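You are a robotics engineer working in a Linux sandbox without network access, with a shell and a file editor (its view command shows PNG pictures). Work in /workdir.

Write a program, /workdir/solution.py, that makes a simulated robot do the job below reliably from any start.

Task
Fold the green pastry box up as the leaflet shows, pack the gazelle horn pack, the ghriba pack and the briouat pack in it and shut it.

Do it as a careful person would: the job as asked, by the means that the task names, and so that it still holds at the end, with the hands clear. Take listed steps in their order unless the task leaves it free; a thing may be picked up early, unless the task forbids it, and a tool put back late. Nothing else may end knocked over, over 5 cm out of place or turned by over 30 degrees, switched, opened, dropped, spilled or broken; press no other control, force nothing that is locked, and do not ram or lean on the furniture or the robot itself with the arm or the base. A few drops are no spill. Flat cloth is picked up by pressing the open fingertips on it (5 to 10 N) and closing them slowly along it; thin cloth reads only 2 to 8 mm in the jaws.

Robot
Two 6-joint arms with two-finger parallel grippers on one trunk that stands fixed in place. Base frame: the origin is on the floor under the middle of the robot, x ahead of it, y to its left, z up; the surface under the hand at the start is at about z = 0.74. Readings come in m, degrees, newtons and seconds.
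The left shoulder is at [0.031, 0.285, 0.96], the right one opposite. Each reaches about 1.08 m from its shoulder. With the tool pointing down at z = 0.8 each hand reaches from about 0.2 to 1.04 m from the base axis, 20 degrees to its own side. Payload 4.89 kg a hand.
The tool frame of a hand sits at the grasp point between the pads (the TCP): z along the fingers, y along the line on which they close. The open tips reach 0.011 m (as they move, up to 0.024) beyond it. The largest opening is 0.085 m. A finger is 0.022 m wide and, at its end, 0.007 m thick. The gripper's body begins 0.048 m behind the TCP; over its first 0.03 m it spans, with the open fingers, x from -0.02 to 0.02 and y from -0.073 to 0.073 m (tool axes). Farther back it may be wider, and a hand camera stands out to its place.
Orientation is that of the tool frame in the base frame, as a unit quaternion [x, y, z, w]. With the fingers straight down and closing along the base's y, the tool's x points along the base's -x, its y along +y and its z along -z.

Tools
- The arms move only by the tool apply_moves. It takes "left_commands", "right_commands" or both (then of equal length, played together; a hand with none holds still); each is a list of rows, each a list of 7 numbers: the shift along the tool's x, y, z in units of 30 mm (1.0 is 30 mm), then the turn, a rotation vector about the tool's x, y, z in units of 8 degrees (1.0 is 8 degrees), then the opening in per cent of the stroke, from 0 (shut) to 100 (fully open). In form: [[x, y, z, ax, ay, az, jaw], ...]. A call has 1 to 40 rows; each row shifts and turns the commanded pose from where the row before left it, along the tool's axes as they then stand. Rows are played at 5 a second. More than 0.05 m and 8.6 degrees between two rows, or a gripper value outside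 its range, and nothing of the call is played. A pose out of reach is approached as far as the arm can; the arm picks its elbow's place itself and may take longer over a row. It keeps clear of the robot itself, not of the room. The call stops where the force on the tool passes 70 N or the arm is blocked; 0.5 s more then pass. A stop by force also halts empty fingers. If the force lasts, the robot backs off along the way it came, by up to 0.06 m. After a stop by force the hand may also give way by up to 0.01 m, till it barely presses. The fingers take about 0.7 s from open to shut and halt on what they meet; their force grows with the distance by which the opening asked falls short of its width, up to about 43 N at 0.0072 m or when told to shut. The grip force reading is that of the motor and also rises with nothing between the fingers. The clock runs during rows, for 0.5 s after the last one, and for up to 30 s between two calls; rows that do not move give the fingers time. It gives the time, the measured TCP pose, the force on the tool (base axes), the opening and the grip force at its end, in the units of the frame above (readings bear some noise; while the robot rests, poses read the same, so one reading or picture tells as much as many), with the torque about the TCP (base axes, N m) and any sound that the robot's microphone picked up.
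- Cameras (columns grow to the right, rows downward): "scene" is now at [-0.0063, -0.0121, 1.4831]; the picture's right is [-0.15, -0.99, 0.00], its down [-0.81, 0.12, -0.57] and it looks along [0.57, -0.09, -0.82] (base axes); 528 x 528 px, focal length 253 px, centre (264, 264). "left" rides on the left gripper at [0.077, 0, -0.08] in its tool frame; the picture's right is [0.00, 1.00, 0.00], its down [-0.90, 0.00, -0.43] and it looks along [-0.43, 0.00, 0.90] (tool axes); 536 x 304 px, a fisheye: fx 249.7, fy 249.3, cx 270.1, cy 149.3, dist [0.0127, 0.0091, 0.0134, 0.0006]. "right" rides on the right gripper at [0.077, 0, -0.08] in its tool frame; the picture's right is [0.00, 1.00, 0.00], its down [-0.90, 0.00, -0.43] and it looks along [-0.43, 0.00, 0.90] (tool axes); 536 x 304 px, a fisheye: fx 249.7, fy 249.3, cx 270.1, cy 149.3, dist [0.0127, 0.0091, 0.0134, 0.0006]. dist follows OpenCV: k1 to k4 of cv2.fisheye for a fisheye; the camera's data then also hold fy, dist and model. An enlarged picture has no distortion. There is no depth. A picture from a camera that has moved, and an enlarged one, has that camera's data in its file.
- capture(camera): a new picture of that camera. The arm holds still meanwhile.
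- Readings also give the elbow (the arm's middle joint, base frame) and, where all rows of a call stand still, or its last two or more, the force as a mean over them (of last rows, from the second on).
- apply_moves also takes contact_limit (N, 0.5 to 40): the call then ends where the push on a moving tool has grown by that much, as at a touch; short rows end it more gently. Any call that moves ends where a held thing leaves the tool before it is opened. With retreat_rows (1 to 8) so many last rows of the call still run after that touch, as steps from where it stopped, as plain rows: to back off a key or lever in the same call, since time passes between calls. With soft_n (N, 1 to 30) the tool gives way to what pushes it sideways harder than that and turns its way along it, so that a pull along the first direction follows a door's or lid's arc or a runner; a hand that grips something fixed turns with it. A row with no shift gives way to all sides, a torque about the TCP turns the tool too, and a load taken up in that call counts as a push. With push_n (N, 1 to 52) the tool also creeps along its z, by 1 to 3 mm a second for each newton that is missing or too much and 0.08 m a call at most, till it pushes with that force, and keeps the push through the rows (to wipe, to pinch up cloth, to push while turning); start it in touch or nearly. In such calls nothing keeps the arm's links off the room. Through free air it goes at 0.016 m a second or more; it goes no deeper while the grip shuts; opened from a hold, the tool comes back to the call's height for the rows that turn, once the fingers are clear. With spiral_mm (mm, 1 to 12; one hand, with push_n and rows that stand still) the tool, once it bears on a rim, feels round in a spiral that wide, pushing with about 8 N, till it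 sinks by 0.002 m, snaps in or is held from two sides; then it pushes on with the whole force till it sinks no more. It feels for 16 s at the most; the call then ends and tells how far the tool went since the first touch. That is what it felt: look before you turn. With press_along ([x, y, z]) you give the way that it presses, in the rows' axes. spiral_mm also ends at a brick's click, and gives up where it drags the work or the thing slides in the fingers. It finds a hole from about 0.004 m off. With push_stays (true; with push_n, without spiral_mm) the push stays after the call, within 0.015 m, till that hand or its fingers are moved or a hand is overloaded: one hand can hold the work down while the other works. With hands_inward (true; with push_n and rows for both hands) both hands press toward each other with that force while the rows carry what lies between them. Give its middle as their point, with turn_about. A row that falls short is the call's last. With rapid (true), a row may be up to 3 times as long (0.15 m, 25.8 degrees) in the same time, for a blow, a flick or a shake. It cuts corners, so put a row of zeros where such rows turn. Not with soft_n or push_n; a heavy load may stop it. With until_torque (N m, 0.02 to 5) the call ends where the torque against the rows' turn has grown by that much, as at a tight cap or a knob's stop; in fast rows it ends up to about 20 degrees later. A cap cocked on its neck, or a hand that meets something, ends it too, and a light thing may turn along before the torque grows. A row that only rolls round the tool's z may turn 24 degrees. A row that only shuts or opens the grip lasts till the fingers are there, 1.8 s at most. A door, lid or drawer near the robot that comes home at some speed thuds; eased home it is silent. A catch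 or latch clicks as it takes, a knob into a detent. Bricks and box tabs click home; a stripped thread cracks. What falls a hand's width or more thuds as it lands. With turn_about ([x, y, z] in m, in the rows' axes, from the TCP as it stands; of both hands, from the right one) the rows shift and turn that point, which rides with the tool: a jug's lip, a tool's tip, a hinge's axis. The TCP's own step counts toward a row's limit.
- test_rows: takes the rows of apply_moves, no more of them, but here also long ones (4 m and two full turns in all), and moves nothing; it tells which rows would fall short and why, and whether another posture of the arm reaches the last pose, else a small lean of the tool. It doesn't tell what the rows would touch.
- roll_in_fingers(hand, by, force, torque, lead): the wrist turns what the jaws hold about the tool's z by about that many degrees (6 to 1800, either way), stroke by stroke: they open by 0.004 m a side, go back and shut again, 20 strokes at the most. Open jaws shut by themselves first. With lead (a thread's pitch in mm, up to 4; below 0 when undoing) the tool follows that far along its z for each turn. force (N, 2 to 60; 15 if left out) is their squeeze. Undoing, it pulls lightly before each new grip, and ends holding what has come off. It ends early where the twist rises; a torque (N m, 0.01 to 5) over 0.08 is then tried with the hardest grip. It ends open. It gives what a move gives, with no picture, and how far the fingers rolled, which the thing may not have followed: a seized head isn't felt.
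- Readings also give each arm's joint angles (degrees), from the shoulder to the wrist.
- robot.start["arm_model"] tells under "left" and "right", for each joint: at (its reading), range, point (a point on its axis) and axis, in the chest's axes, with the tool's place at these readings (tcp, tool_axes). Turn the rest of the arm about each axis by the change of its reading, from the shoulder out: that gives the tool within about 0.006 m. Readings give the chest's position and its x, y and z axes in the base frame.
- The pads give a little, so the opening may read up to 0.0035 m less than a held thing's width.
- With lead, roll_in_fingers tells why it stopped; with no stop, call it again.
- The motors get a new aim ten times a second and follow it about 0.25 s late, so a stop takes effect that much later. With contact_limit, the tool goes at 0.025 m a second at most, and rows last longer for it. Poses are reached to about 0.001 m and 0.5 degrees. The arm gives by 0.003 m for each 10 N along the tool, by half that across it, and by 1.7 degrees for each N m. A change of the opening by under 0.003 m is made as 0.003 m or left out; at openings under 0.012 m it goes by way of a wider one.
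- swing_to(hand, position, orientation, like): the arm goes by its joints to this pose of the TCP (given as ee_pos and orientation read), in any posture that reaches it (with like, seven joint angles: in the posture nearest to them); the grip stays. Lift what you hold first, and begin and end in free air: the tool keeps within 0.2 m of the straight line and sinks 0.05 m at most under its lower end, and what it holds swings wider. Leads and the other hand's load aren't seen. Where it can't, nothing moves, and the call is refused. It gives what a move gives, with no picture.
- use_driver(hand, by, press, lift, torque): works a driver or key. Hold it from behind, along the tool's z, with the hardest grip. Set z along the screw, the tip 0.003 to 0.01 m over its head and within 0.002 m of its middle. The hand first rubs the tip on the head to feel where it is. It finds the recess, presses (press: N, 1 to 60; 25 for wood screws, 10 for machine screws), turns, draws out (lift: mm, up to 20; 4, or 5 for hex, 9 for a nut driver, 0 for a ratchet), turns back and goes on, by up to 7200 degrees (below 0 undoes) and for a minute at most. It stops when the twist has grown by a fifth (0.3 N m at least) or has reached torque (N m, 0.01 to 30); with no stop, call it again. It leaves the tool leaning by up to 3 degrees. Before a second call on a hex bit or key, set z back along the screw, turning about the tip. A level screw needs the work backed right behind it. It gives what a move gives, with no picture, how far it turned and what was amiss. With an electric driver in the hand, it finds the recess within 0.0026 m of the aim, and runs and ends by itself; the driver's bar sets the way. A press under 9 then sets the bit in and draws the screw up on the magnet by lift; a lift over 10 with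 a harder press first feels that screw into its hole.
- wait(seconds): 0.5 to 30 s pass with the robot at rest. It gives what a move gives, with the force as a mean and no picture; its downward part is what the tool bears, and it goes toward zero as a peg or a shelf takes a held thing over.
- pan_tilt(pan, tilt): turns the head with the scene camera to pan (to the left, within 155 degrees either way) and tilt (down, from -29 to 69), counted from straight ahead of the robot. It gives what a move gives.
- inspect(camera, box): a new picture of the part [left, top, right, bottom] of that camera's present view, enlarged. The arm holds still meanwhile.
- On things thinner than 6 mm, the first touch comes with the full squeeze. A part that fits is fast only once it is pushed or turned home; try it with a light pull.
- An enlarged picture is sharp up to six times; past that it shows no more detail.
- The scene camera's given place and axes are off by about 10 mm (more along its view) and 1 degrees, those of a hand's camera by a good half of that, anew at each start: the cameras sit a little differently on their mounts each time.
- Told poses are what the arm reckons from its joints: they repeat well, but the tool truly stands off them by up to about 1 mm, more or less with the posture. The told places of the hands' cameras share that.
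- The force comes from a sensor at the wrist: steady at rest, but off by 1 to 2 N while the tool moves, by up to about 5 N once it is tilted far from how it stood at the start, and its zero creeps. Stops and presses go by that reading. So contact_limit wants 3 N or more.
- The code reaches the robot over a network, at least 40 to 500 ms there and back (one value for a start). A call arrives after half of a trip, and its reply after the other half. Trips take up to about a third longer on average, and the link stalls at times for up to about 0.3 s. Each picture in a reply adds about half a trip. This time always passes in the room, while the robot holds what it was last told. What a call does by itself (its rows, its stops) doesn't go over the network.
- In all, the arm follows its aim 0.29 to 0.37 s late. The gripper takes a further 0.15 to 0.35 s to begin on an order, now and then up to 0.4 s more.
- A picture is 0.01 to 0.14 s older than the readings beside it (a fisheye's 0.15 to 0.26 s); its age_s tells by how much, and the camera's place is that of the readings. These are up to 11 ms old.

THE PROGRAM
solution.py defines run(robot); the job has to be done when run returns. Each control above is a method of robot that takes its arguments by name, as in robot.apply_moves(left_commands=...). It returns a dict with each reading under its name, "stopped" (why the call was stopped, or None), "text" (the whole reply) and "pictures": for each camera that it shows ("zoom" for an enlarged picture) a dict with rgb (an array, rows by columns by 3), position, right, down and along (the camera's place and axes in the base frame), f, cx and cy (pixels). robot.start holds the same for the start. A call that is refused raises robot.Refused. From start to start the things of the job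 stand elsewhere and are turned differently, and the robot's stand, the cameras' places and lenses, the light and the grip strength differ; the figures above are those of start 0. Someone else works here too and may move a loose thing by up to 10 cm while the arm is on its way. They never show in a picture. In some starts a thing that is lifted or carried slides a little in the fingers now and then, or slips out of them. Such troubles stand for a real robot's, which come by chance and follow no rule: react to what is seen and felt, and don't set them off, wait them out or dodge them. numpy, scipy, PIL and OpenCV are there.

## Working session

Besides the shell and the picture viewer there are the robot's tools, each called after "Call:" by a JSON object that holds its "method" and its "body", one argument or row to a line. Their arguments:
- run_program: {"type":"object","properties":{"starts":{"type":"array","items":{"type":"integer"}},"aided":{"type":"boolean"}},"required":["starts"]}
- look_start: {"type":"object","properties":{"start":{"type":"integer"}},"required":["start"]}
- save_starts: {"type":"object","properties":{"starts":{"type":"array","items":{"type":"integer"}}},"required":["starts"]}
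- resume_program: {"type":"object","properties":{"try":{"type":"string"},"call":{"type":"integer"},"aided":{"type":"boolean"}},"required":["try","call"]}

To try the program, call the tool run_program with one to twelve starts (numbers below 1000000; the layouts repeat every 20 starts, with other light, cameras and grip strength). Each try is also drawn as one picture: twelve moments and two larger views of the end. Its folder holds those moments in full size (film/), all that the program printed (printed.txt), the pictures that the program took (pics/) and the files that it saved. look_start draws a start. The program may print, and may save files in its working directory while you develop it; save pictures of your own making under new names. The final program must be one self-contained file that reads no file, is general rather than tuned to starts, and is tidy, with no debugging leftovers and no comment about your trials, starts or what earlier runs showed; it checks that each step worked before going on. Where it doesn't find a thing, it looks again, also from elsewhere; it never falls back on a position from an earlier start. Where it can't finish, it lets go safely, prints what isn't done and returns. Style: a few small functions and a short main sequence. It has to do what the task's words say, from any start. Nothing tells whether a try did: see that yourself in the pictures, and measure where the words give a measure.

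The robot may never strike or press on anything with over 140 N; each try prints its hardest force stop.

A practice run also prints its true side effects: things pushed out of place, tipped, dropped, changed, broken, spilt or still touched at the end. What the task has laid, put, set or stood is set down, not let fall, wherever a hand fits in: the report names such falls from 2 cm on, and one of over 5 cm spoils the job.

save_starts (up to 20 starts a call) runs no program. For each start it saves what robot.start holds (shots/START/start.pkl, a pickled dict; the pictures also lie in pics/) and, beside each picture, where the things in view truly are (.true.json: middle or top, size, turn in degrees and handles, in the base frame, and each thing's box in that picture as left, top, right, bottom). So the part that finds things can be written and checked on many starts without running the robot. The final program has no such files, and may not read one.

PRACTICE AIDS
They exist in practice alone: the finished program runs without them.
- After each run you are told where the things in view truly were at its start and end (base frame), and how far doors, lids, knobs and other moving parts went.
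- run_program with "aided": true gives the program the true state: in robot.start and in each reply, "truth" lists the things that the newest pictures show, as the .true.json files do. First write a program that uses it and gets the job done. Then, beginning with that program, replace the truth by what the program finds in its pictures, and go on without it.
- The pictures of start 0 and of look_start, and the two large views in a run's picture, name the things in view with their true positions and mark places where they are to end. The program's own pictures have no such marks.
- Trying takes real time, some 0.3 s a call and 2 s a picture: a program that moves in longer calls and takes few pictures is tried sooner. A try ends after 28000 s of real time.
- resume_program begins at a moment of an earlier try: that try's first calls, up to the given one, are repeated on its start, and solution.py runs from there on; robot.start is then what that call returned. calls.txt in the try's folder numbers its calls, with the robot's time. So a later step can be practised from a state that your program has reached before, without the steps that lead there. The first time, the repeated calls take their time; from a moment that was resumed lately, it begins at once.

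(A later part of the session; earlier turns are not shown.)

```bash
cd /workdir && cat sight.py
```

```text
from core import *
import cv2
from scipy.optimize import least_squares
from scipy.ndimage import gaussian_filter1d, minimum_filter1d

HALF_CARD = 1.5
PACK = (45, 91, 19)
TRAY = 5
PASTRIES = {'gazelle horn pack': (1.4, .19), 'ghriba pack': (.95, .1), 'briouat pack': (1., .33)}
WORKSPACE = (660, 0), (840, 1200)


def both_halves(half):
    return half + [(-x, y) for x, y in reversed(half)]


def box_panels():
    """The flat blank: for each panel its parent, a point on its crease, the way out from it, and its outline."""
    panels = {
        'floor': (None, (0, 59), (0, -1), both_halves([(98.3, -59), (98.3, 59)])),
        'front': ('floor', (0, -59), (0, -1), both_halves([(95, -59), (95, -112), (11, -112), (8, -104), (.1, -101)])),
        'back': ('floor', (0, 59), (0, 1), both_halves([(95, 59), (95, 112)])),
        'lid': ('back', (0, 112), (0, 1), both_halves([(87, 112), (87, 226.6)])),
        'flap': ('lid', (0, 226.6), (0, 1), both_halves([(83, 226.6), (83, 254), (80.5, 263.5), (73.5, 270.5), (64, 273)]))}
    ear = [(95, 61.5), (149, 61.5), (149, 94.5), (122, 108.5), (95, 110)]
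    for s in (1, -1):
        for name, parent, crease, outline in (
                ('front ear', 'front', 95, [(x, -y) for x, y in ear]),
                ('back ear', 'back', 95, ear),
                ('wing', 'lid', 87, [(87, 114), (97, 116), (106, 122), (120, 141), (131, 163), (131, 204.3), (87, 219.5)]),
                ('outer', 'floor', 98.3, [(98.3, -60.5), (151.3, -60.5), (151.3, 60.5), (98.3, 60.5)]),
                ('rim', ('outer', s), 151.3, [(151.3, -56), (158.1, -56), (158.1, 56), (151.3, 56)]),
                ('inner', ('rim', s), 158.1, [(158.1, -56), (209.3, -53), (209.3, 53), (158.1, 56)])):
            panels[name, s] = (parent, (crease * s, 0), (s, 0), [(x * s, y) for x, y in outline])
    return panels


PANELS = box_panels()
NAMES = list(PANELS)
GOLD_FRAME = both_halves([(78.9, 118.3), (78.9, 220.3)])


class Blank:
    """The flat blank as a map of panel numbers, and points along the edges of its panels."""

    def __init__(self, spacing=5):
        self.map = np.full((1000, 1000), -1, np.int16)
        outlines = [(i, np.array(panel[3], float), False) for i, panel in enumerate(PANELS.values())]
        for i, corners, _ in outlines:
            cv2.fillPoly(self.map, [np.int32(np.round((corners + (250, 150)) * 2))], i)
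        marks = []
        for i, corners, printed in outlines + [(NAMES.index('lid'), np.array(GOLD_FRAME), True)]:
            sense = np.sign(cv2.contourArea(np.float32(corners), oriented=True))
            for a, b in zip(corners, np.roll(corners, -1, 0)):
                length = np.linalg.norm(b - a)
                normal = sense * np.array([b[1] - a[1], a[0] - b[0], 0]) / length
                marks += [([*(a + t * (b - a)), 0], normal, i, printed)
                          for t in np.linspace(0, 1, int(length / spacing) + 1)[1:-1]]
        self.points, self.normals, self.panel, self.printed = map(np.array, zip(*marks))
        self.cut = self.panel_at(self.points + 3.5 * self.normals) < 0

    def panel_at(self, points):
        x, y = np.clip(np.round((points[:, :2] + (250, 150)) * 2), 0, 999).astype(int).T
        return self.map[y, x]


BLANK = Blank()


class Box(Frame):
    """Where the box stands, and how far each crease is folded."""

    def __init__(self, values):
        self.values = {**dict.fromkeys(NAMES, 0.), **values}
        super().__init__(self['x'], self['y'], self['yaw'])

    def __getitem__(self, name):
        return self.values[name]

    def changed(self, values):
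        return Box({**self.values, **dict(values)})

    def placings(self):
        """Rotation and shift of each panel, from the flat blank to the base frame."""
        placed = {None: (self.R, self.o + HALF_CARD * UP)}
        for name, (parent, crease, out, _) in PANELS.items():
            (R, t), crease = placed[parent], np.array([*crease, 0])
            fold = rot((out[1], -out[0], 0), self[name])
            placed[name] = R @ fold, t + R @ (crease - fold @ crease)
        return tuple(np.array([placed[name][i] for name in NAMES]) for i in (0, 1))

    def place(self, points, panel):
        R, t = self.placings()
        return np.einsum('nij,nj->ni', R[panel], points) + t[panel]

    def outlines(self):
        return [np.array(p[3]) @ R[:, :2].T + t for p, R, t in zip(PANELS.values(), *self.placings())]

    def first_hit(self, eye, points, own):
        """How far along each ray from the eye another panel than its own is first met; the point is at 1."""
        first = np.full(len(points), np.inf)
        for i, (R, t) in enumerate(zip(*self.placings())):
            start, way = (eye - t) @ R, (points - eye) @ R
            far = -start[2] / np.where(abs(way[:, 2]) < 1e-6, 1e-6, way[:, 2])
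            met = (far > 0) & (own != i) & (BLANK.panel_at(start + far[:, None] * way) == i)
            first[met] = np.minimum(first, far)[met]
        return first


class View:
    """A picture, with its camera's pose put right by `error` (shift and turn in the camera's axes)."""

    def __init__(self, picture, error):
        self.picture, self.rgb = picture, np.float32(picture['rgb'])
        red, green, blue = np.moveaxis(self.rgb, -1, 0)
        self.green, self.tan = (green - red) / (green + red + 30), (red - blue) / (red + blue + 30)
        self.correct(error)

    def correct(self, error):
        axes = np.column_stack([self.picture[k] for k in ('right', 'down', 'along')])
        self.eye = np.array(self.picture['position']) * 1000 + axes @ error[:3]
        self.axes = axes @ Rotation.from_rotvec(error[3:], degrees=True).as_matrix()

    def project(self, points):
        p, seen = self.picture, (points - self.eye) @ self.axes
        across, depth = seen[..., :2], seen[..., 2:]
        if p.get('model') == 'fisheye':
            angle = np.arctan2(np.linalg.norm(across, axis=-1, keepdims=True), depth)
            flat = unit(across) * angle * np.polyval([*p['dist'][::-1], 1], angle ** 2)
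        else:
            flat = across / np.maximum(depth, 1)
        return flat * (p['f'], p.get('fy', p['f'])) + (p['cx'], p['cy'])

    def sample(self, image, pixels):
        return cv2.remap(image, np.float32(pixels - .5), None, cv2.INTER_LINEAR, borderMode=cv2.BORDER_REPLICATE)

    def shows(self, pixels, margin=3):
        return np.all((pixels > margin) & (pixels < np.array(self.green.shape[::-1]) - margin), axis=-1)


class Edges:
    """The edges that a view ought to show of the box, and where it does show them, within `reach` mm.

    Against the background an edge is a fall in green; a raw cut that faces the camera is a tan line.
    """

    def __init__(self, view, box, reach):
        R, _ = box.placings()
        face, out = R[BLANK.panel, :, 2], np.einsum('nij,nj->ni', R[BLANK.panel], BLANK.normals)
        middle = box.place(BLANK.points, BLANK.panel)
        ray, along = unit(middle - view.eye), np.cross(face, out)
        facing, cut_facing = -np.sum(ray * face, 1), -np.sum(ray * out, 1)
        side = np.sign(facing)[:, None]
        tan_cut = BLANK.cut & (cut_facing > .45) & (middle[:, 2] > TABLE + 10)
        points = BLANK.points + side * HALF_CARD * UP * ~tan_cut[:, None]
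        corner, beyond = box.place(points, BLANK.panel), side * unit(np.cross(ray, along))
        ahead = 1 - 4 / np.linalg.norm(corner - view.eye, axis=1)
        hidden = np.any([box.first_hit(view.eye, corner + k * beyond, BLANK.panel) < ahead for k in (-2, 2)], 0)
        bare = np.isinf(box.first_hit(view.eye, corner + 4 * beyond, -1)) & (abs(facing) > .15)
        line, pixels = tan_cut | (BLANK.printed & (facing < -.25)), view.project(corner)
        keep = (line | bare & ~BLANK.printed) & ~hidden & view.shows(pixels)
        self.view, self.points, self.panel, self.line = view, points[keep], BLANK.panel[keep], line[keep]
        tangent = view.project((corner + along)[keep]) - pixels[keep]
        step = view.project((corner + beyond)[keep]) - pixels[keep]
        self.normal = unit(step - unit(tangent) * np.sum(step * unit(tangent), 1, keepdims=True))
        self.scale = np.sum(step * self.normal, 1)
        self.measure(pixels[keep], tangent, reach)

    def measure(self, pixels, tangent, reach):
        offsets = np.arange(-reach - 4, reach + 4.1, .5)
        across = pixels[:, None] + offsets[:, None] * (self.normal * self.scale[:, None])[:, None]
        green, tan = (np.mean([self.view.sample(image, across + t * tangent[:, None]) for t in np.linspace(-3, 3, 5)], 0)
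                      for image in (self.view.green, self.view.tan))
        strength = np.where(self.line[:, None], -100 * gaussian_filter1d(tan, 2.5, axis=1, order=2),
                            -55 * gaussian_filter1d(green, 2, axis=1, order=1))
        self.evidence = np.clip(strength[:, 8:-8].max(1), 0, 1) - .3
        peaks = np.where((strength >= np.roll(strength, 1, 1)) & (strength > np.roll(strength, -1, 1)), strength, 0)
        best = 8 + np.argmax((np.minimum(peaks, .8 + .2 * peaks) * (1 - .4 * (offsets / reach) ** 2))[:, 8:-8], 1)
        rows = np.arange(len(best))
        before, peak, after = (strength[rows, best + k] for k in (-1, 0, 1))
        offset = offsets[best] + .25 * np.clip((after - before) / np.maximum(2 * peak - before - after, 1e-6), -2, 2)
        self.found = peaks[rows, best] > .35
        self.target = pixels + self.normal * (self.scale * offset)[:, None]

    def misses(self, box):
        off = self.view.project(box.place(self.points, self.panel)) - self.target
        return (np.sum(off * self.normal, 1) / self.scale)[self.found]


def carried_by(fold, name):
    return name is not None and (name == fold or carried_by(fold, PANELS[name][0]))


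def scan(view, box, states):
    """The box in that one of these states (crease angles, by name) that the view bears out best."""
    moved = np.array([any(carried_by(fold, name) for fold in states[0]) for name in NAMES])

    def evidence(trial):
        edges = Edges(view, trial, 1)
        return edges.evidence[moved[edges.panel]].sum()
    return max((box.changed(state) for state in states), key=evidence)


def fit(view, box, folds=(), reaches=(12, 6, 3)):
    """The box's place, and the angles of these creases, that bring its edges onto those in the view."""
    names = ['x', 'y', 'yaw', *folds]
    prior = np.array([box[n] for n in names])
    for reach in reaches:
        edges = Edges(view, box, reach)
        values = least_squares(lambda v: np.r_[edges.misses(box.changed(zip(names, v))), (v - prior) / 10],
                               [box[n] for n in names], loss='cauchy', f_scale=reach / 4, diff_step=1e-5, max_nfev=8).x
        box = box.changed(zip(names, values))
    return box


def calibrate(views, box):
    """From views of the flat blank by all cameras: where the blank truly lies, and each camera's mounting error."""
    cameras = sorted({camera for camera, _ in views})
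    spread = np.tile([8., 8., 8., .8, .8, .8], len(cameras))
    edges = [Edges(view, fit(view, box, reaches=(25, 15, 8, 4)), 5) for _, view in views]

    def unpack(v):
        errors = dict(zip(cameras, v[3:].reshape(-1, 6)))
        for camera, view in views:
            view.correct(errors[camera])
        return box.changed(zip(('x', 'y', 'yaw'), v)), errors

    def misses(v):
        placed = unpack(v)[0]
        return np.concatenate([e.misses(placed) for e in edges] + [2 * v[3:] / spread])

    values = np.r_[box['x'], box['y'], box['yaw'], 0 * spread]
    for tolerance in (5, 1, .7):
        values = least_squares(misses, values, loss='soft_l1' if tolerance > 1 else 'cauchy', f_scale=tolerance, x_scale='jac', max_nfev=60).x
        placed, errors = unpack(values)
        edges = [Edges(view, placed, 3) for _, view in views]
    return placed, errors


def agreement(view, box):
    """The share of the box's edges that the view shows where they ought to be."""
    found = Edges(view, box, 2).found
    return found.sum() / max(len(found), 60)


class Top:
    """What a view shows of a level plane, as from straight above: rows run along x, columns along y."""

    def __init__(self, view, centre, size, step, height=0):
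        self.x, self.y = (c + np.arange(-(s // (2 * step)), s // (2 * step) + 1) * step for c, s in zip(centre, size))
        x, y = np.meshgrid(self.x, self.y, indexing='ij')
        self.step, self.points = step, np.stack([x, y, np.full(x.shape, TABLE + height)], -1)
        pixels = view.project(self.points)
        self.rgb, self.green, self.tan = (view.sample(image, pixels) for image in (view.rgb, view.green, view.tan))
        self.shown = view.shows(pixels) & (self.rgb.sum(-1) > 60)
        self.green -= np.percentile(self.green[self.shown], 30) if self.shown.any() else 0
        self.plain = self.shown & (self.green < .06)
        self.tan -= np.median(self.tan[self.plain]) if self.plain.any() else 0

    def paint(self, polygons):
        mask = np.zeros(self.shown.shape, np.uint8)
        for polygon in polygons:
            cells = (polygon[:, 1::-1] - (self.y[0], self.x[0])) / self.step
            cv2.fillPoly(mask, [np.int32(np.round(cells * 16))], 1, shift=4)
        return mask

    def clearance(self, blocked):
        return cv2.distanceTransform(np.uint8(~blocked), cv2.DIST_L2, 5) * self.step


def search(view, box):
    """The box moved and turned to where its silhouette covers most green."""
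    top, frame = Top(view, *WORKSPACE, 4), Top(view, box.o, (900, 900), 4)
    green = np.float32(np.clip(top.green / .12, 0, 1) - .5) * top.shown
    best = (-np.inf, box)
    for turn in range(0, 360, 5):
        turned = box.changed({'yaw': wrap(box.yaw + turn)})
        shadow = frame.paint([view.eye + (p - view.eye) * (TABLE - view.eye[2]) / (p[:, 2:] - view.eye[2])
                              for p in turned.outlines()])
        kernel = np.float32(2 * shadow) - cv2.dilate(shadow, np.ones((11, 11), np.uint8))
        score = cv2.filter2D(green, -1, kernel, borderType=cv2.BORDER_CONSTANT)
        i, j = np.unravel_index(score.argmax(), score.shape)
        if score[i, j] > best[0]:
            best = score[i, j], turned.changed({'x': top.x[i], 'y': top.y[j]})
    return fit(view, best[1], reaches=(20, 10, 6))


class Table:
    """The table's front edge, the foot of the leaflet that stands at its back, and where its top is bare."""

    def __init__(self, view):
        self.top = top = Top(view, *WORKSPACE, 4)
        x, y = top.points[..., 0], top.points[..., 1]
        middle = top.plain & (abs(x - 620) < 110) & (abs(y) < 500)
        light = top.rgb.sum(-1) / np.median(top.rgb.sum(-1)[middle])
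        warm = cv2.blur(top.tan - np.median(top.tan[middle]), (3, 3)) > .035
        ahead = top.plain & (abs(y) < 400)
        floor_share = (warm & ahead).sum(1) / np.maximum(ahead.sum(1), 1)
        self.edge = top.x[np.argmax(np.cumsum(floor_share - .5))] + 20
        white = cv2.erode(np.uint8((light > 1.33) & ahead & (x > self.edge + 300)), np.ones((4, 4), np.uint8))
        if white.any():
            cv2.fillConvexPoly(white, cv2.convexHull(cv2.findNonZero(white)), 1)
        self.back = minimum_filter1d(np.where(white.any(0), top.x[white.argmax(0)] - 12, self.edge + 600), 13)
        self.within = (x > self.edge) & (x < self.back) & (abs(y) < 570)
        self.bare = self.within & top.plain & (light < 1.5)

    def foot(self, y0, y1):
        """The nearest that the leaflet comes between these two lines."""
        return self.back[(self.top.y >= y0) & (self.top.y <= y1)].min()


def pack_scores(top, yaws):
    """For each place, how well a pack's gold tray fits there, and at which of these turns."""
    warm = np.float32(np.clip((top.tan - .02) / .05, 0, 1) * top.shown)
    cells = np.arange(-(66 // top.step), 66 // top.step + 1) * top.step
    x, y = np.meshgrid(cells, cells, indexing='ij')
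    scores = []
    for yaw in yaws:
        c, s, _ = heading(yaw)
        beyond = np.maximum(abs(x * c + y * s) - PACK[1] / 2, abs(y * c - x * s) - PACK[0] / 2)
        within, near = (np.clip((edge - beyond) / 3 + .5, 0, 1) for edge in (1, 10))
        kernel = within / within.sum() - .7 * (near - within) / (near - within).sum()
        scores.append(cv2.filter2D(warm, -1, np.float32(kernel), borderType=cv2.BORDER_CONSTANT))
    return np.max(scores, 0), np.asarray(yaws)[np.argmax(scores, 0)]


def spot_packs(view, table):
    """Frames, with x along their length, of all on the table that looks like a pack."""
    top = Top(view, *WORKSPACE, 4, TRAY)
    scores, yaws = pack_scores(top, np.arange(0, 180, 10))
    scores[~table.within] = 0
    packs = []
    while scores.max() > .45 and len(packs) < 6:
        at = np.unravel_index(scores.argmax(), scores.shape)
        packs.append(Frame(*top.points[at][:2], yaws[at]))
        along, across, _ = np.moveaxis(packs[-1].local(top.points), -1, 0)
        scores[(abs(along) < 70) & (abs(across) < 42)] = 0
    return packs


def fit_pack(view, near, height=0, within=30):
    """The exact frame of a pack that lies about `near`, its foot at `height`; None if there is none."""
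    for step, reach, turns in ((3, within, np.arange(-90, 90, 6)), (1, 6, np.arange(-6, 7))):
        top = Top(view, near.o, [2 * reach + 170] * 2, step, height + TRAY)
        scores, yaws = pack_scores(top, near.yaw + turns)
        scores[np.linalg.norm(top.points[..., :2] - near.o[:2], axis=-1) > reach] = 0
        at = np.unravel_index(scores.argmax(), scores.shape)
        near = Frame(*top.points[at][:2], yaws[at])
    return near if scores.max() > .55 else None


def unlikeness(view, pack):
    """For each kind of pack, how far the pastries in this one are from it in lightness and in colour."""
    top = Top(view, pack.o, (200, 200), 2, 12)
    along, across, _ = np.moveaxis(pack.local(top.points), -1, 0)
    inside = (abs(along) < 34) & (abs(across) < 15)
    light = np.median(top.rgb.sum(-1)[inside]) / np.median(top.rgb.sum(-1)[top.plain])
    looks = np.array([light, np.median(top.tan[inside])])
    return {kind: np.linalg.norm((looks - usual) / (.3, .07)) for kind, usual in PASTRIES.items()}
```

```bash
cd /workdir && cat harness.py; ls runs | tail -8; ls runs/053_start4*; cat sum.sh show.sh calls.sh mont.py
```

```text
"""Dev wrapper: logs truth vs. vision, saves named pictures, pickles the state at each step for resumes."""
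import os,sys,pickle,time,traceback,glob,builtins
import job as J, core
from dev import log,ang,tframe,np,Image
from job import *
SHORT={'floor':'F','front':'FW','back':'BW','lid':'L','flap':'TF','front ear':'FE','back ear':'BE','wing':'LW','outer':'OW','rim':'WT','inner':'IW'}
def short(n): return SHORT[n] if isinstance(n,str) else 'RL'[n[1]<0]+SHORT[n[0]]
_trace=open('trace.txt','a') if 'runs' in os.getcwd() else None
class Proxy:
    def __init__(s,r,n=0): s.r,s.n,s.truth,s.start,s.Refused,s.pic,s.t,s.T=r,n,[],r.start,r.Refused,None,0,{}
    def __getattr__(s,k):
        f=getattr(s.r,k)
        def call(**kw):
            s.n+=1; r=f(**kw); s.t=r.get('t',s.t)
            if 'left_ee_pos' in r: builtins.print(s.n,k[:5],'t%.0f'%s.t,*['%s %s F%s g%.1f'%(h[0],np.round(np.array(r[h+'_ee_pos'])*1000,1),np.round(r[h+'_ft_force'],1),r[h+'_grip_width']*1000) for h in HANDS if h+'_commands' in kw or k=='wait' or r[h+'_ee_pos'][2]<.99],r.get('stopped') or '',*[l for l in r['text'].split('\n') if l.startswith('heard') or 'out of reach' in l],file=_trace,flush=True)
            if r.get('pictures'): s.truth=r.get('truth',[]); s.last=list(r['pictures'].values())[0]; s.pic=s.last['rgb']
            if r.get('stopped') and 'contact_limit' not in kw and 'held thing' not in r['stopped']: log('   STOP',s.n,r['stopped'][:110])
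            h=[l for l in r.get('text','').split('\n') if l.startswith('heard')]
            if h and ('thud' in h[0] or 'crack' in h[0]): log('   ',s.n,h[0])
            return r
        return call
def tangles(T): return {''.join(w[0] for w in t['name'].replace('green pastry box','').split()).upper():t['now'] for t in T if 'now' in t}
def compare(job,folds=()):
    P=job.robot; b=job.box; o='(%.0f,%.0f,%.1f)'%(b['x'],b['y'],b['yaw']); A={}
    if any(t['name']=='green pastry box' for t in P.truth):
        f=tframe(P.truth); d=(b.o-f.o)@f.R; o+=' err %.1f %.1f %.1f'%(d[0],d[1],wrap(b.yaw-f.yaw)); A=tangles(P.truth)
    for n in NAMES:
        t=A.get(short(n))
        if n in folds or n=='floor' and b[n] or (t is not None and abs(t-b[n])>4): o+=' %s=%.0f'%(short(n),b[n])+('' if t is None else '/%.0f'%t)
    return o
count=[0]; T0=time.time()
def snap(job,name):
    Image.fromarray(job.robot.pic).save('%02d_%s.png'%(count[0],name)); count[0]+=1
def install(VERBOSE=False):
    look,check,step,measure,loose,cnt=Job.look,Job.check_box,Job.step,Job.measure,Job.loose_packs,Job.count_packed
    def measure2(job,box,folds):
        r=measure(job,box,folds); pickle.dump((job.robot.last,job.errors['scene'],box.values,folds,job.robot.truth),open('meas_%03d.pkl'%job.robot.n,'wb'))
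        job.sure=r[0]
        if r[0]<.8: log('   measure %.2f'%r[0],job.robot.n,ang(job.robot.truth)); snap(job,'lost')
        return r
    def look2(job,*folds):
        look(job,*folds)
        if folds or VERBOSE: log(' %d t%.0f r%.0f a%.2f'%(job.robot.n,job.robot.t,time.time()-T0,job.sure),compare(job,folds)); snap(job,'_'.join(map(short,folds)))
    def check2(job):
        try: check(job)
        except Trouble: log('   check',job.robot.n,compare(job)); snap(job,'moved'); raise
    def step2(job,what,done,action,*folds,**k):
        def action2(attempt):
            return action(attempt)
        save(job,what); log(what.split(' ',1)[1].replace('the ',''),'@',job.robot.n); step(job,what,done,action,*folds,**k)
    def loose2(job):
        r=loose(job); log('   packs',*['%s(%.0f,%.0f)'%(k[:3],*p.o[:2]) for k,p in r.items()]); return r
    def cnt2(job):
        r=cnt(job); T=job.robot.truth
        log('   count %.2f'%r,*['%s%s y%.0f t%s'%(t['name'][:3],job.box.local(np.array(t['centre'])*1000).round(),(t['yaw']-job.box.yaw+90)%180-90,t.get('tilt')) for t in T if t['name'].endswith('pack') and abs(job.box.local(np.array(t['centre'])*1000)[0])<100]); return r
    Job.look,Job.check_box,Job.step,Job.measure,Job.loose_packs,Job.count_packed=look2,check2,step2,measure2,loose2,cnt2
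    J.print=lambda *a: (log('  >',*[str(x)[:150] for x in a]),builtins.print(*[str(x)[:100] for x in a]))
def save(job,what):
    pickle.dump({k:v for k,v in job.__dict__.items() if k not in('robot','arms')},open('state_%03d.pkl'%job.robot.n,'wb'))
def restore(robot,run,n):
    robot.start={**robot.start,**robot.wait(seconds=.5)}
    job=Job(Proxy(robot,n+1)); job.__dict__.update(pickle.load(open(glob.glob('/workdir/runs/%s*/state_%03d.pkl'%(run,n))[0],'rb'))); return job
def guard(fn):
    def run(robot):
        try: fn(robot)
        except Exception: log('\n'.join([l.strip()[-70:] for l in traceback.format_exc().split('\n') if l.startswith('  File')][-5:]+traceback.format_exc().split('\n')[-2:]))
    return run
def full(VERBOSE=False):
    install(VERBOSE); return guard(lambda robot: J.run(Proxy(robot)))
def resumed(run,n,stage,VERBOSE=False,last='close',**values):
    install(VERBOSE)
    def go(robot):
        job=restore(robot,run,n); names=['fold_walls','fold_sides','fold_lid_edges','fill','close']; job.box=job.box.changed(values)
        for s in names[names.index(stage):names.index(last)+1]: getattr(J,s)(job)
        log('END',job.robot.n,ang(job.robot.truth))
    return guard(go)
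049_start18
050_start18
051_start18
052_start18
053_start1
053_start10
053_start15
053_start4
00_FW.png
01_BW.png
02_BW.png
03_RBE_RFE.png
04_LBE_LFE.png
05_ROW.png
06_ROW.png
07_LOW.png
08_LOW.png
09_RLW.png
10_LLW.png
11_TF.png
12_L_TF.png
13_L_TF.png
14_L_TF.png
calls.txt
film
film.png
log.txt
meas_029.pkl
meas_078.pkl
meas_100.pkl
meas_107.pkl
meas_119.pkl
meas_139.pkl
meas_157.pkl
meas_164.pkl
meas_176.pkl
meas_196.pkl
meas_215.pkl
meas_226.pkl
meas_250.pkl
meas_261.pkl
meas_286.pkl
meas_301.pkl
meas_316.pkl
meas_336.pkl
meas_358.pkl
meas_386.pkl
meas_414.pkl
meas_452.pkl
meas_472.pkl
meas_490.pkl
meas_509.pkl
pics
printed.txt
solution.py
state_078.pkl
state_100.pkl
state_157.pkl
state_196.pkl
state_215.pkl
state_250.pkl
state_286.pkl
state_301.pkl
state_316.pkl
state_336.pkl
state_387.pkl
state_415.pkl
state_453.pkl
trace.txt
for d in runs/$1*; do echo "== $d"; grep -v "^   packs\|^   count" $d/log.txt | cut -c1-${W:-170} | awk '/ @ /{printf "%s%s", (NR>1?"\n":""), $0; next} {printf " |%s", $0} END{print ""}' | sed 's/  */ /g'; done
rm -f /workdir/pics/m.png; d=$(ls -d /workdir/runs/* | tail -1); echo $d; cat $d/log.txt | cut -c1-${W:-220}; tail -5 $d/printed.txt; python3 /workdir/mont.py ${1:-4} ${2:-400} $(ls -tr $d/*.png | grep -v film) 2>/dev/null
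sed -n "${2:-1},${3:-999}p" runs/$1*/calls.txt | awk '{printf "%s:%.0f%s ", $1,$2,substr($4,1,1)} END {print ""}'
import sys,glob
from PIL import Image,ImageDraw
def mont(files,out,cols=3,size=None):
    ims=[Image.open(f).convert('RGB') for f in files]
    w=size or max(i.width for i in ims)
    ims=[i.resize((w,int(i.height*w/i.width))) for i in ims]
    h=max(i.height for i in ims)
    W=Image.new('RGB',(w*min(cols,len(ims)),h*((len(ims)+cols-1)//cols)))
    for k,(i,f) in enumerate(zip(ims,files)):
        ImageDraw.Draw(i).text((4,2),f.split('/')[-1],fill=(255,255,0)); W.paste(i,((k%cols)*w,(k//cols)*h))
    W.save(out)
if __name__=='__main__':
    mont(sys.argv[3:],'pics/m.png',int(sys.argv[1]),int(sys.argv[2]) or None)
```

```bash
cd /workdir && tail -12 runs/053_start4/log.txt | cut -c1-250; echo; awk '$1>=415' runs/053_start4/trace.txt | tail -45 | cut -c1-220; python3 mont.py 4 400 runs/053_start4/1[1-4]*.png runs/053_start10/1[1-4]*.png
```

```text
   count 0.96 gaz[42.  0. 12.] y0 t0
   packs ghr(672,356) bri(505,-463)
   count 1.94 gaz[42.  0. 12.] y0 t0 ghr[-43.  -1.  12.] y0 t0
briouat pack @ 415
   count 1.94 gaz[42.  0. 12.] y0 t0 ghr[-43.  -1.  12.] y0 t0
   packs bri(505,-463)
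   count 2.96 gaz[58.  0. 12.] y-0 t0 ghr[-57.  -1.  12.] y-0 t0 bri[ 1.  1. 12.] y-0 t0
lid @ 453
 472 t1043 r1443 a0.95 (585,2,-89.9) err 1.0 -1.1 0.1 L=48 TF=35
 490 t1103 r1524 a0.95 (586,2,-90.0) err 0.9 -0.3 0.0 L=46 TF=42
 509 t1165 r1593 a0.96 (587,2,-90.1) err 0.7 -0.7 -0.1 L=51 TF=5
  > Stopped: shutting the lid. Not done: close

460 apply t1001 l [703.7   3.6 793.1] F[-1.5 -0.1  1. ] g0.0 r [565.4   2.1 887.3] F[-1.4 -0.9  3.6] g34.8 
461 apply t1003 l [664.4   4.4 793. ] F[ 3.3 -0.7  2.1] g0.0 r [565.1   2.2 887.3] F[-2.2 -0.5  4. ] g34.8 
462 apply t1007 l [664.1   4.  792.8] F[2.2 0.6 2. ] g0.0 r [529.3   1.8 838. ] F[-2.5  1.  16.2] g34.8 
463 apply t1008 l [662.8   3.3 792.3] F[-1.  -0.5  0.4] g0.0 r [522.4   2.  825.1] F[ 0.  -0.4  3.2] g62.1 
464 apply t1010 l [665.5   3.6 792.8] F[ 4.8 -0.5  0.4] g0.0 r [517.    2.6 815.3] F[-8.2  0.6  3.9] g64.4 
465 apply t1013 l [666.    3.6 792.8] F[ 6.4 -0.3 -0.2] g0.0 r [517.1   2.7 809.1] F[-9.6 -2.7  8.2] g63.9 
466 wait t1034 l [665.7   3.8 792.9] F[ 6.5 -0.4 -0.2] g0.0 r [517.3   3.  809. ] F[-8.8 -1.8  7.8] g63.9 
467 apply t1035 l [663.1   3.4 792.4] F[-1.3 -0.3  0.6] g0.0 r [519.5   1.8 866. ] F[-0.1 -0.4 -0.3] g61.5 stopped in row 3 (right hand): the held thing left the tool; the commanded pose is now the measured one
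468 apply t1036 l [663.2   3.5 792.4] F[-1.5 -0.6  0.8] g0.0 r [517.5   3.  869.1] F[-0.1 -0.3 -0.1] g61.5 
469 apply t1038 l [703.2   2.1 822.1] F[-1.9 -0.5  0.2] g0.0 r [517.5   3.  869.2] F[0.1 0.  0.2] g61.5 
470 apply t1042 l [440.3 480.3 999.8] F[-0.4 -0.7  0.1] g0.0 r [ 440.2 -479.5 1000.4] F[ 0.5 -0.3 -0.1] g61.5 
471 apply t1043 l [440.5 480.3 999.6] F[-0.1 -0.1  0.1] g0.0 r [ 439.9 -480.6 1000.3] F[ 0.2 -0.3 -0.5] g61.5 
473 apply t1052 r [549.    1.1 937.9] F[-0.5  0.2  0.6] g61.5 
474 apply t1053 r [547.8   1.3 936.2] F[-0.5  0.1  0.9] g61.5 
476 apply t1057 r [549.5   1.4 867.1] F[0.2 0.  1.1] g32.8 
477 apply t1061 l [704.8 231.7 791.4] F[-1.5 -0.4  0.8] g0.0 r [549.5   1.3 867. ] F[-0.4  0.   1.3] g32.8 
478 apply t1062 l [705.  232.8 791.4] F[-1.8 -0.8  0.8] g0.0 r [549.4   1.4 867. ] F[-0.2  0.   1.3] g32.8 
479 apply t1064 l [704.    2.5 791.5] F[-1.6 -0.5  0.4] g0.0 r [549.4   1.4 867.1] F[-0.3  0.3  1.1] g32.8 
480 apply t1066 l [663.2   3.  791.9] F[-1.1 -0.3  0.6] g0.0 r [549.4   1.4 867. ] F[-0.3  0.   1.1] g32.8 
481 apply t1068 l [663.3   3.  792. ] F[-1.1 -0.5  0.5] g0.0 r [531.7   1.6 831.3] F[-1.9 -0.2  3.1] g32.8 
482 apply t1070 l [663.4   3.  791.9] F[-0.9 -0.6  0.7] g0.0 r [522.3   1.7 823.8] F[-1.1 -0.1  2.5] g62.1 
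483 apply t1072 l [663.5   3.  792. ] F[-0.2 -0.5  0.2] g0.0 r [520.7   1.3 813.3] F[-0.1  0.4  1.5] g62.1 
484 apply t1075 l [663.4   3.  792. ] F[ 0.  -0.3 -0.1] g0.0 r [521.    1.5 810. ] F[-0.2 -1.8  8.6] g62.7 
485 wait t1095 l [663.4   3.  792.1] F[-0.6 -0.2  0.2] g0.0 r [520.9   1.6 809.9] F[-0.6 -1.5  8.5] g62.7 
486 apply t1097 l [663.3   3.  792. ] F[-0.9 -0.6  0.4] g0.0 r [520.9   2.1 866.7] F[ 0.1  0.  -0.3] g62.1 
487 apply t1098 l [704.    2.8 821.7] F[-1.6 -0.6  0. ] g0.0 r [521.    2.2 866.8] F[0.  0.3 0. ] g62.1 
488 apply t1102 l [ 441.4  480.6 1000.1] F[-0.4 -0.5 -0.1] g0.0 r [ 439.8 -480.7  998.4] F[ 0.6  0.  -0.3] g62.1 
489 apply t1103 l [440.4 480.3 999.9] F[ 0.  -0.6  0.6] g0.0 r [ 439.7 -479.5  999.3] F[ 0.2 -0.2 -0.2] g62.1 
491 apply t1111 r [550.4   3.3 934.7] F[-0.6  0.2  1.2] g62.1 
492 apply t1112 r [550.5   1.1 935.8] F[-0.5  0.   0.7] g62.1 
494 apply t1116 r [552.    0.9 869.9] F[-0.1  0.6  1.6] g33.2 
495 apply t1121 l [706.2 233.8 790.8] F[-1.7 -0.4  1. ] g0.0 r [552.1   0.8 869.8] F[-0.1  0.   1.2] g33.2 
496 apply t1122 l [706.1 232.7 791.8] F[-1.6 -0.4  0.5] g0.0 r [552.1   0.8 869.8] F[0.  0.3 1.1] g33.2 
497 apply t1124 l [705.2   2.3 791.3] F[-1.6 -0.6  0.6] g0.0 r [552.1   0.8 869.9] F[-0.2  0.4  1.3] g33.2 
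498 apply t1126 l [664.8   2.5 791.9] F[-0.8 -0.5  0.3] g0.0 r [552.1   0.8 869.9] F[0.  0.1 1.2] g33.2 
499 apply t1128 l [664.9   2.4 791.8] F[-1.5 -0.9  0.5] g0.0 r [532.1   1.  831.9] F[-1.9  0.1  3.6] g33.2 
500 apply t1130 l [664.9   2.5 791.7] F[-0.9 -0.8  0.5] g0.0 r [523.6   0.9 824.6] F[-0.7  0.4  2.7] g62.4 
501 apply t1132 l [665.    2.5 791.8] F[-1.  -0.8  0.5] g0.0 r [521.3   1.3 813.8] F[-0.7  0.1  1.9] g62.4 
502 apply t1136 l [664.9   2.5 791.8] F[-0.5 -0.7  0.4] g0.0 r [522.3   1.1 809.8] F[-0.6 -2.1  8.2] g62.7 
503 wait t1156 l [664.9   2.5 791.8] F[-0.5 -0.3  0.1] g0.0 r [522.4   1.3 809.7] F[-0.4 -1.6  8.1] g62.7 
504 apply t1157 l [665.    2.5 791.7] F[-1.3 -0.4  0.3] g0.0 r [521.4   0.8 847.2] F[-0.1  0.4  0.4] g62.1 stopped in row 3 (right hand): the held thing left the tool; the commanded pose is now the measured one
505 apply t1158 l [664.9   2.5 791.7] F[-1.  -0.8  0.4] g0.0 r [522.3   0.6 869.9] F[-0.1 -0.5 -0.4] g62.1 
506 apply t1160 l [705.2   2.5 821.6] F[-2.  -0.7 -0.1] g0.0 r [522.4   0.7 870.1] F[ 0.  -0.4 -0.5] g62.1 
507 apply t1164 l [ 440.6  479.5 1000. ] F[-0.6 -1.   0.3] g0.0 r [ 441.  -480.2  999.2] F[ 0.5 -0.3 -0.3] g62.1 
508 apply t1165 l [440.5 480.6 999.9] F[-0.2 -0.7  0.2] g0.0 r [ 439.9 -480.2 1000.2] F[ 0.5 -0.4 -0.2] g62.1 
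```

View /workdir/pics/m.png

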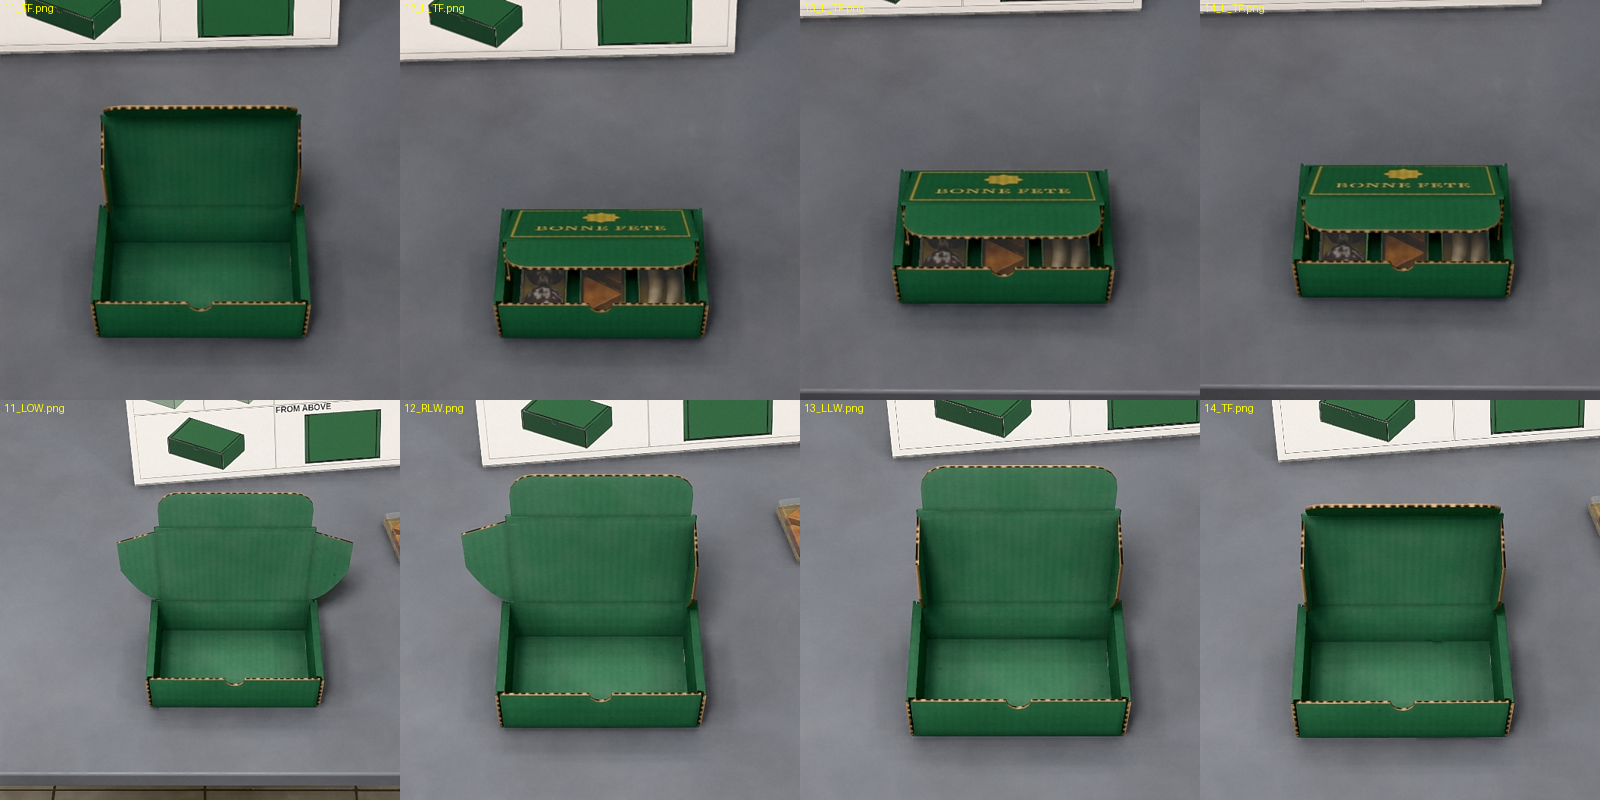

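```bash
cd /workdir && echo S1; awk '$1>=82 && $1<=99' runs/053_start1/trace.txt | cut -c1-250; echo S10;  awk '$1>=100 && $1<=140' runs/053_start10/trace.txt | grep -v "F\[[-0-9. ]*\] g85.0 $" | cut -c1-230 | head -32; W=130 ./sum.sh 053_start10 | head -8
```

```text
S1
82 apply t121 r [540.6 115.7 766.8] F[-9.4 -2.  41.8] g43.2 
83 apply t122 r [540.2 115.8 766.9] F[ 3.8 -7.7 38.9] g42.8 
84 apply t125 l [409.6 192.5 771.2] F[0.5 0.3 0.4] g0.0 r [540.2 115.9 766.9] F[ 4.3 -7.6 38.2] g42.8 
85 apply t126 l [409.1 192.2 769.8] F[0.3 0.1 0.1] g0.0 r [540.1 115.9 766.9] F[ 3.3 -7.9 39.1] g42.8 
86 apply t127 l [409.  192.  764.1] F[-0.2  0.5  2.3] g0.0 r [540.7 115.9 768.3] F[0.4 0.2 5. ] g38.4 stopped in row 1 (left hand): the force on the tool passed its limit at 70 N (the readings are from after the stop); the commanded pose is now the m
87 apply t128 l [408.9 191.9 764.5] F[-0.3 -0.7  1.3] g13.6 r [540.7 115.9 768.3] F[ 0.5 -0.4  4.1] g38.4 
88 apply t130 l [408.7 192.1 824. ] F[-0.2 -0.2 -0.3] g13.9 r [540.7 115.9 768.3] F[ 0.8 -0.5  3.7] g38.4 
89 apply t131 l [408.7 192.  823.7] F[ 0.  -0.1 -0.2] g13.9 r [540.8 116.4 766.4] F[0.5 0.3 0.9] g52.7 
90 apply t132 l [408.7 192.  823.8] F[-0.1  0.1  0. ] g13.9 r [551.7 109.  823.3] F[0.2 0.3 0.1] g52.4 
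91 apply t138 l [ 440.   480.8 1000.1] F[ 0.4 -0.4  0.3] g13.9 r [ 440.5 -478.9 1000.8] F[0.5 0.8 0.5] g52.4 
92 apply t139 l [ 440.3  479.8 1000.1] F[0.5 0.  0.1] g13.9 r [ 440.5 -480.2  999.7] F[0.3 0.8 0.6] g52.4 
94 apply t146 r [565.9 165.5 806.5] F[ 0.8 -0.4  0.5] g40.5 
95 apply t147 r [568.9 163.4 804.9] F[1.2 0.  1.2] g40.5 
97 apply t149 r [568.9 163.4 776.9] F[ 0.9 -0.2  1. ] g40.5 
98 apply t152 r [569.5 164.1 767.3] F[-7.  -2.4 42.5] g42.5 
99 apply t153 r [569.2 164.3 767.3] F[ 4.3 -7.9 38.3] g42.5 
S10
100 apply t148 r [604.5  64.2 805. ] F[-1.2 -0.2 -0.1] g40.0 
102 apply t150 r [604.4  64.5 777.2] F[-1.2 -1.   0.5] g40.0 
103 apply t152 r [605.   64.7 767.1] F[-8.8 -5.3 41.4] g42.9 
104 apply t154 r [606.1  65.1 768.4] F[-2.6 -1.1  5. ] g39.5 stopped in row 1 (right hand): the force on the tool passed its limit at 70 N (the readings are from after the stop); the commanded pose is now the measured one
105 apply t155 r [606.2  65.1 768.4] F[-1.3 -0.5  0.3] g54.1 
106 apply t157 r [597.9  53.3 822.9] F[-1.1 -0.8  0.5] g54.1 
107 apply t161 r [ 440.1 -479.4 1000.6] F[-0.2 -0.1  0.6] g54.1 
108 apply t162 r [ 440.3 -479.4 1000.5] F[-0.2 -0.3  0.6] g54.1 
110 apply t168 r [651.5  31.6 804.8] F[-0.5 -0.5  0.8] g40.0 
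111 apply t169 r [651.7  32.5 805. ] F[-0.5 -0.6  0.4] g40.0 
113 apply t170 r [651.7  32.7 776.7] F[ 0.  -0.3  0.5] g40.0 
114 apply t173 r [652.3  32.3 767.3] F[-7.2 -4.9 41.4] g42.9 
115 apply t174 r [654.9  34.5 768.3] F[-3.3 -1.7  5. ] g40.0 stopped in row 1 (right hand): the force on the tool passed its limit at 70 N (the readings are from after the stop); the commanded pose is now the measured one
116 apply t176 r [654.8  34.4 768.5] F[-1.  -0.3 -0.1] g54.1 
117 apply t177 r [646.8  23.4 822.5] F[-0.6 -0.8  0.5] g54.1 
118 apply t182 r [ 439.3 -479.3 1001.4] F[-0.7  0.4  0.2] g54.1 
119 apply t183 r [ 440.4 -480.4 1000.1] F[-0.2  0.2  0.1] g54.1 
121 apply t189 r [591.7  77.3 805.1] F[-1.3 -0.5  1.1] g40.0 
122 apply t190 r [593.8  76.8 804.8] F[-1.3 -0.8  0.7] g40.0 
124 apply t191 r [593.4  76.8 776.8] F[-1.1 -0.4  0.2] g40.0 
125 apply t194 r [594.2  76.8 767.3] F[-6.6 -5.1 43. ] g42.9 
126 apply t195 r [597.7  79.9 768.1] F[-2.4 -2.4  6.3] g40.0 stopped in row 1 (right hand): the force on the tool passed its limit at 70 N (the readings are from after the stop); the commanded pose is now the measured one
127 apply t197 r [597.6  80.  768.3] F[-1.  -0.8  0.3] g53.6 
128 apply t198 r [588.9  68.1 822.6] F[-1.3 -0.3  0.1] g53.6 
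129 apply t203 r [ 441.  -480.   998.2] F[0.  0.3 0.5] g53.6 
130 apply t204 r [ 439.9 -480.7  999.3] F[0.3 0.2 0.1] g53.6 
132 apply t209 r [668.7  23.8 802.3] F[-1.5 -0.6  0.7] g40.0 
133 apply t210 r [669.   25.9 804.8] F[-1.7 -0.3  0.2] g39.5 
135 apply t212 r [669.1  25.6 776.2] F[-0.7 -0.4  0.4] g39.5 
136 apply t215 r [669.7  25.6 767.2] F[-6.9 -3.2 42.1] g42.9 
137 apply t216 r [671.9  27.7 766.9] F[-12.1 -11.6  42.6] g43.9 
138 apply t221 l [757.8 148.3 770.5] F[-0.1  0.1  0.1] g0.0 r [672.2  28.3 766.7] F[-11.7 -10.4  42.8] g43.9 
== runs/053_start10
front wall @ 98 | STOP 104 stopped in row 1 (right hand): the force on the tool passed its limit at 70 N (the readings are from after the | > raising the front wall: stopped in row 1 (right hand): the force on the tool passed its limit at 70 N (the readings are from a | 109 t162 r144 a1.00 (642,67,143.8) err 0.3 0.1 -0.1 FW=-0 | STOP 115 stopped in row 1 (right hand): the force on the tool passed its limit at 70 N (the readings are from after the | > raising the front wall: stopped in row 1 (right hand): the force on the tool passed its limit at 70 N (the readings are from a | 120 t183 r163 a1.00 (643,69,143.8) err 0.9 -0.0 0.0 FW=-0 | STOP 126 stopped in row 1 (right hand): the force on the tool passed its limit at 70 N (the readings are from after the | > raising the front wall: stopped in row 1 (right hand): the force on the tool passed its limit at 70 N (the readings are from a | 131 t204 r184 a1.00 (646,71,143.7) err -0.0 0.4 -0.1 FW=-0 | 154 t276 r288 a0.99 (647,72,143.9) err 0.3 0.4 -0.1 FW=91
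back wall @ 154 | 193 t344 r386 a0.99 (598,-83,-0.3) err 1.0 1.2 -0.3 BW=12 | 211 t415 r481 a0.94 (597,-83,-0.6) err -0.8 0.5 -0.6 BW=87
in right ears @ 211 | 250 t516 r691 a0.99 (579,1,-90.1) err -1.3 -0.9 0.1 RFE=90 RBE=89
in left ears @ 250 | 269 t591 r845 a0.99 (579,1,-90.2) err -1.2 -0.8 0.0 LFE=88 LBE=88
right wall over @ 269 | 280 t614 r890 a0.99 (578,1,-90.3) err -0.6 -1.3 -0.1 ROW=23 | 304 t684 r993 a0.98 (580,0,-90.1) err -0.3 -0.3 -0.1 ROW=89
left wall over @ 304 | 315 t707 r1018 a0.98 (578,1,-90.1) err -0.7 0.2 0.3 LOW=22 | STOP 326 stopped in row 1 (right hand): the force on the tool passed its limit at 70 N (the readings are from after the | 339 t777 r1097 a0.97 (580,-2,-90.0) err -0.6 0.4 -0.0 LOW=88
right wing @ 339 | 354 t822 r1152 a0.97 (582,-2,-89.8) err -0.7 -0.1 0.2 RLW=91
```

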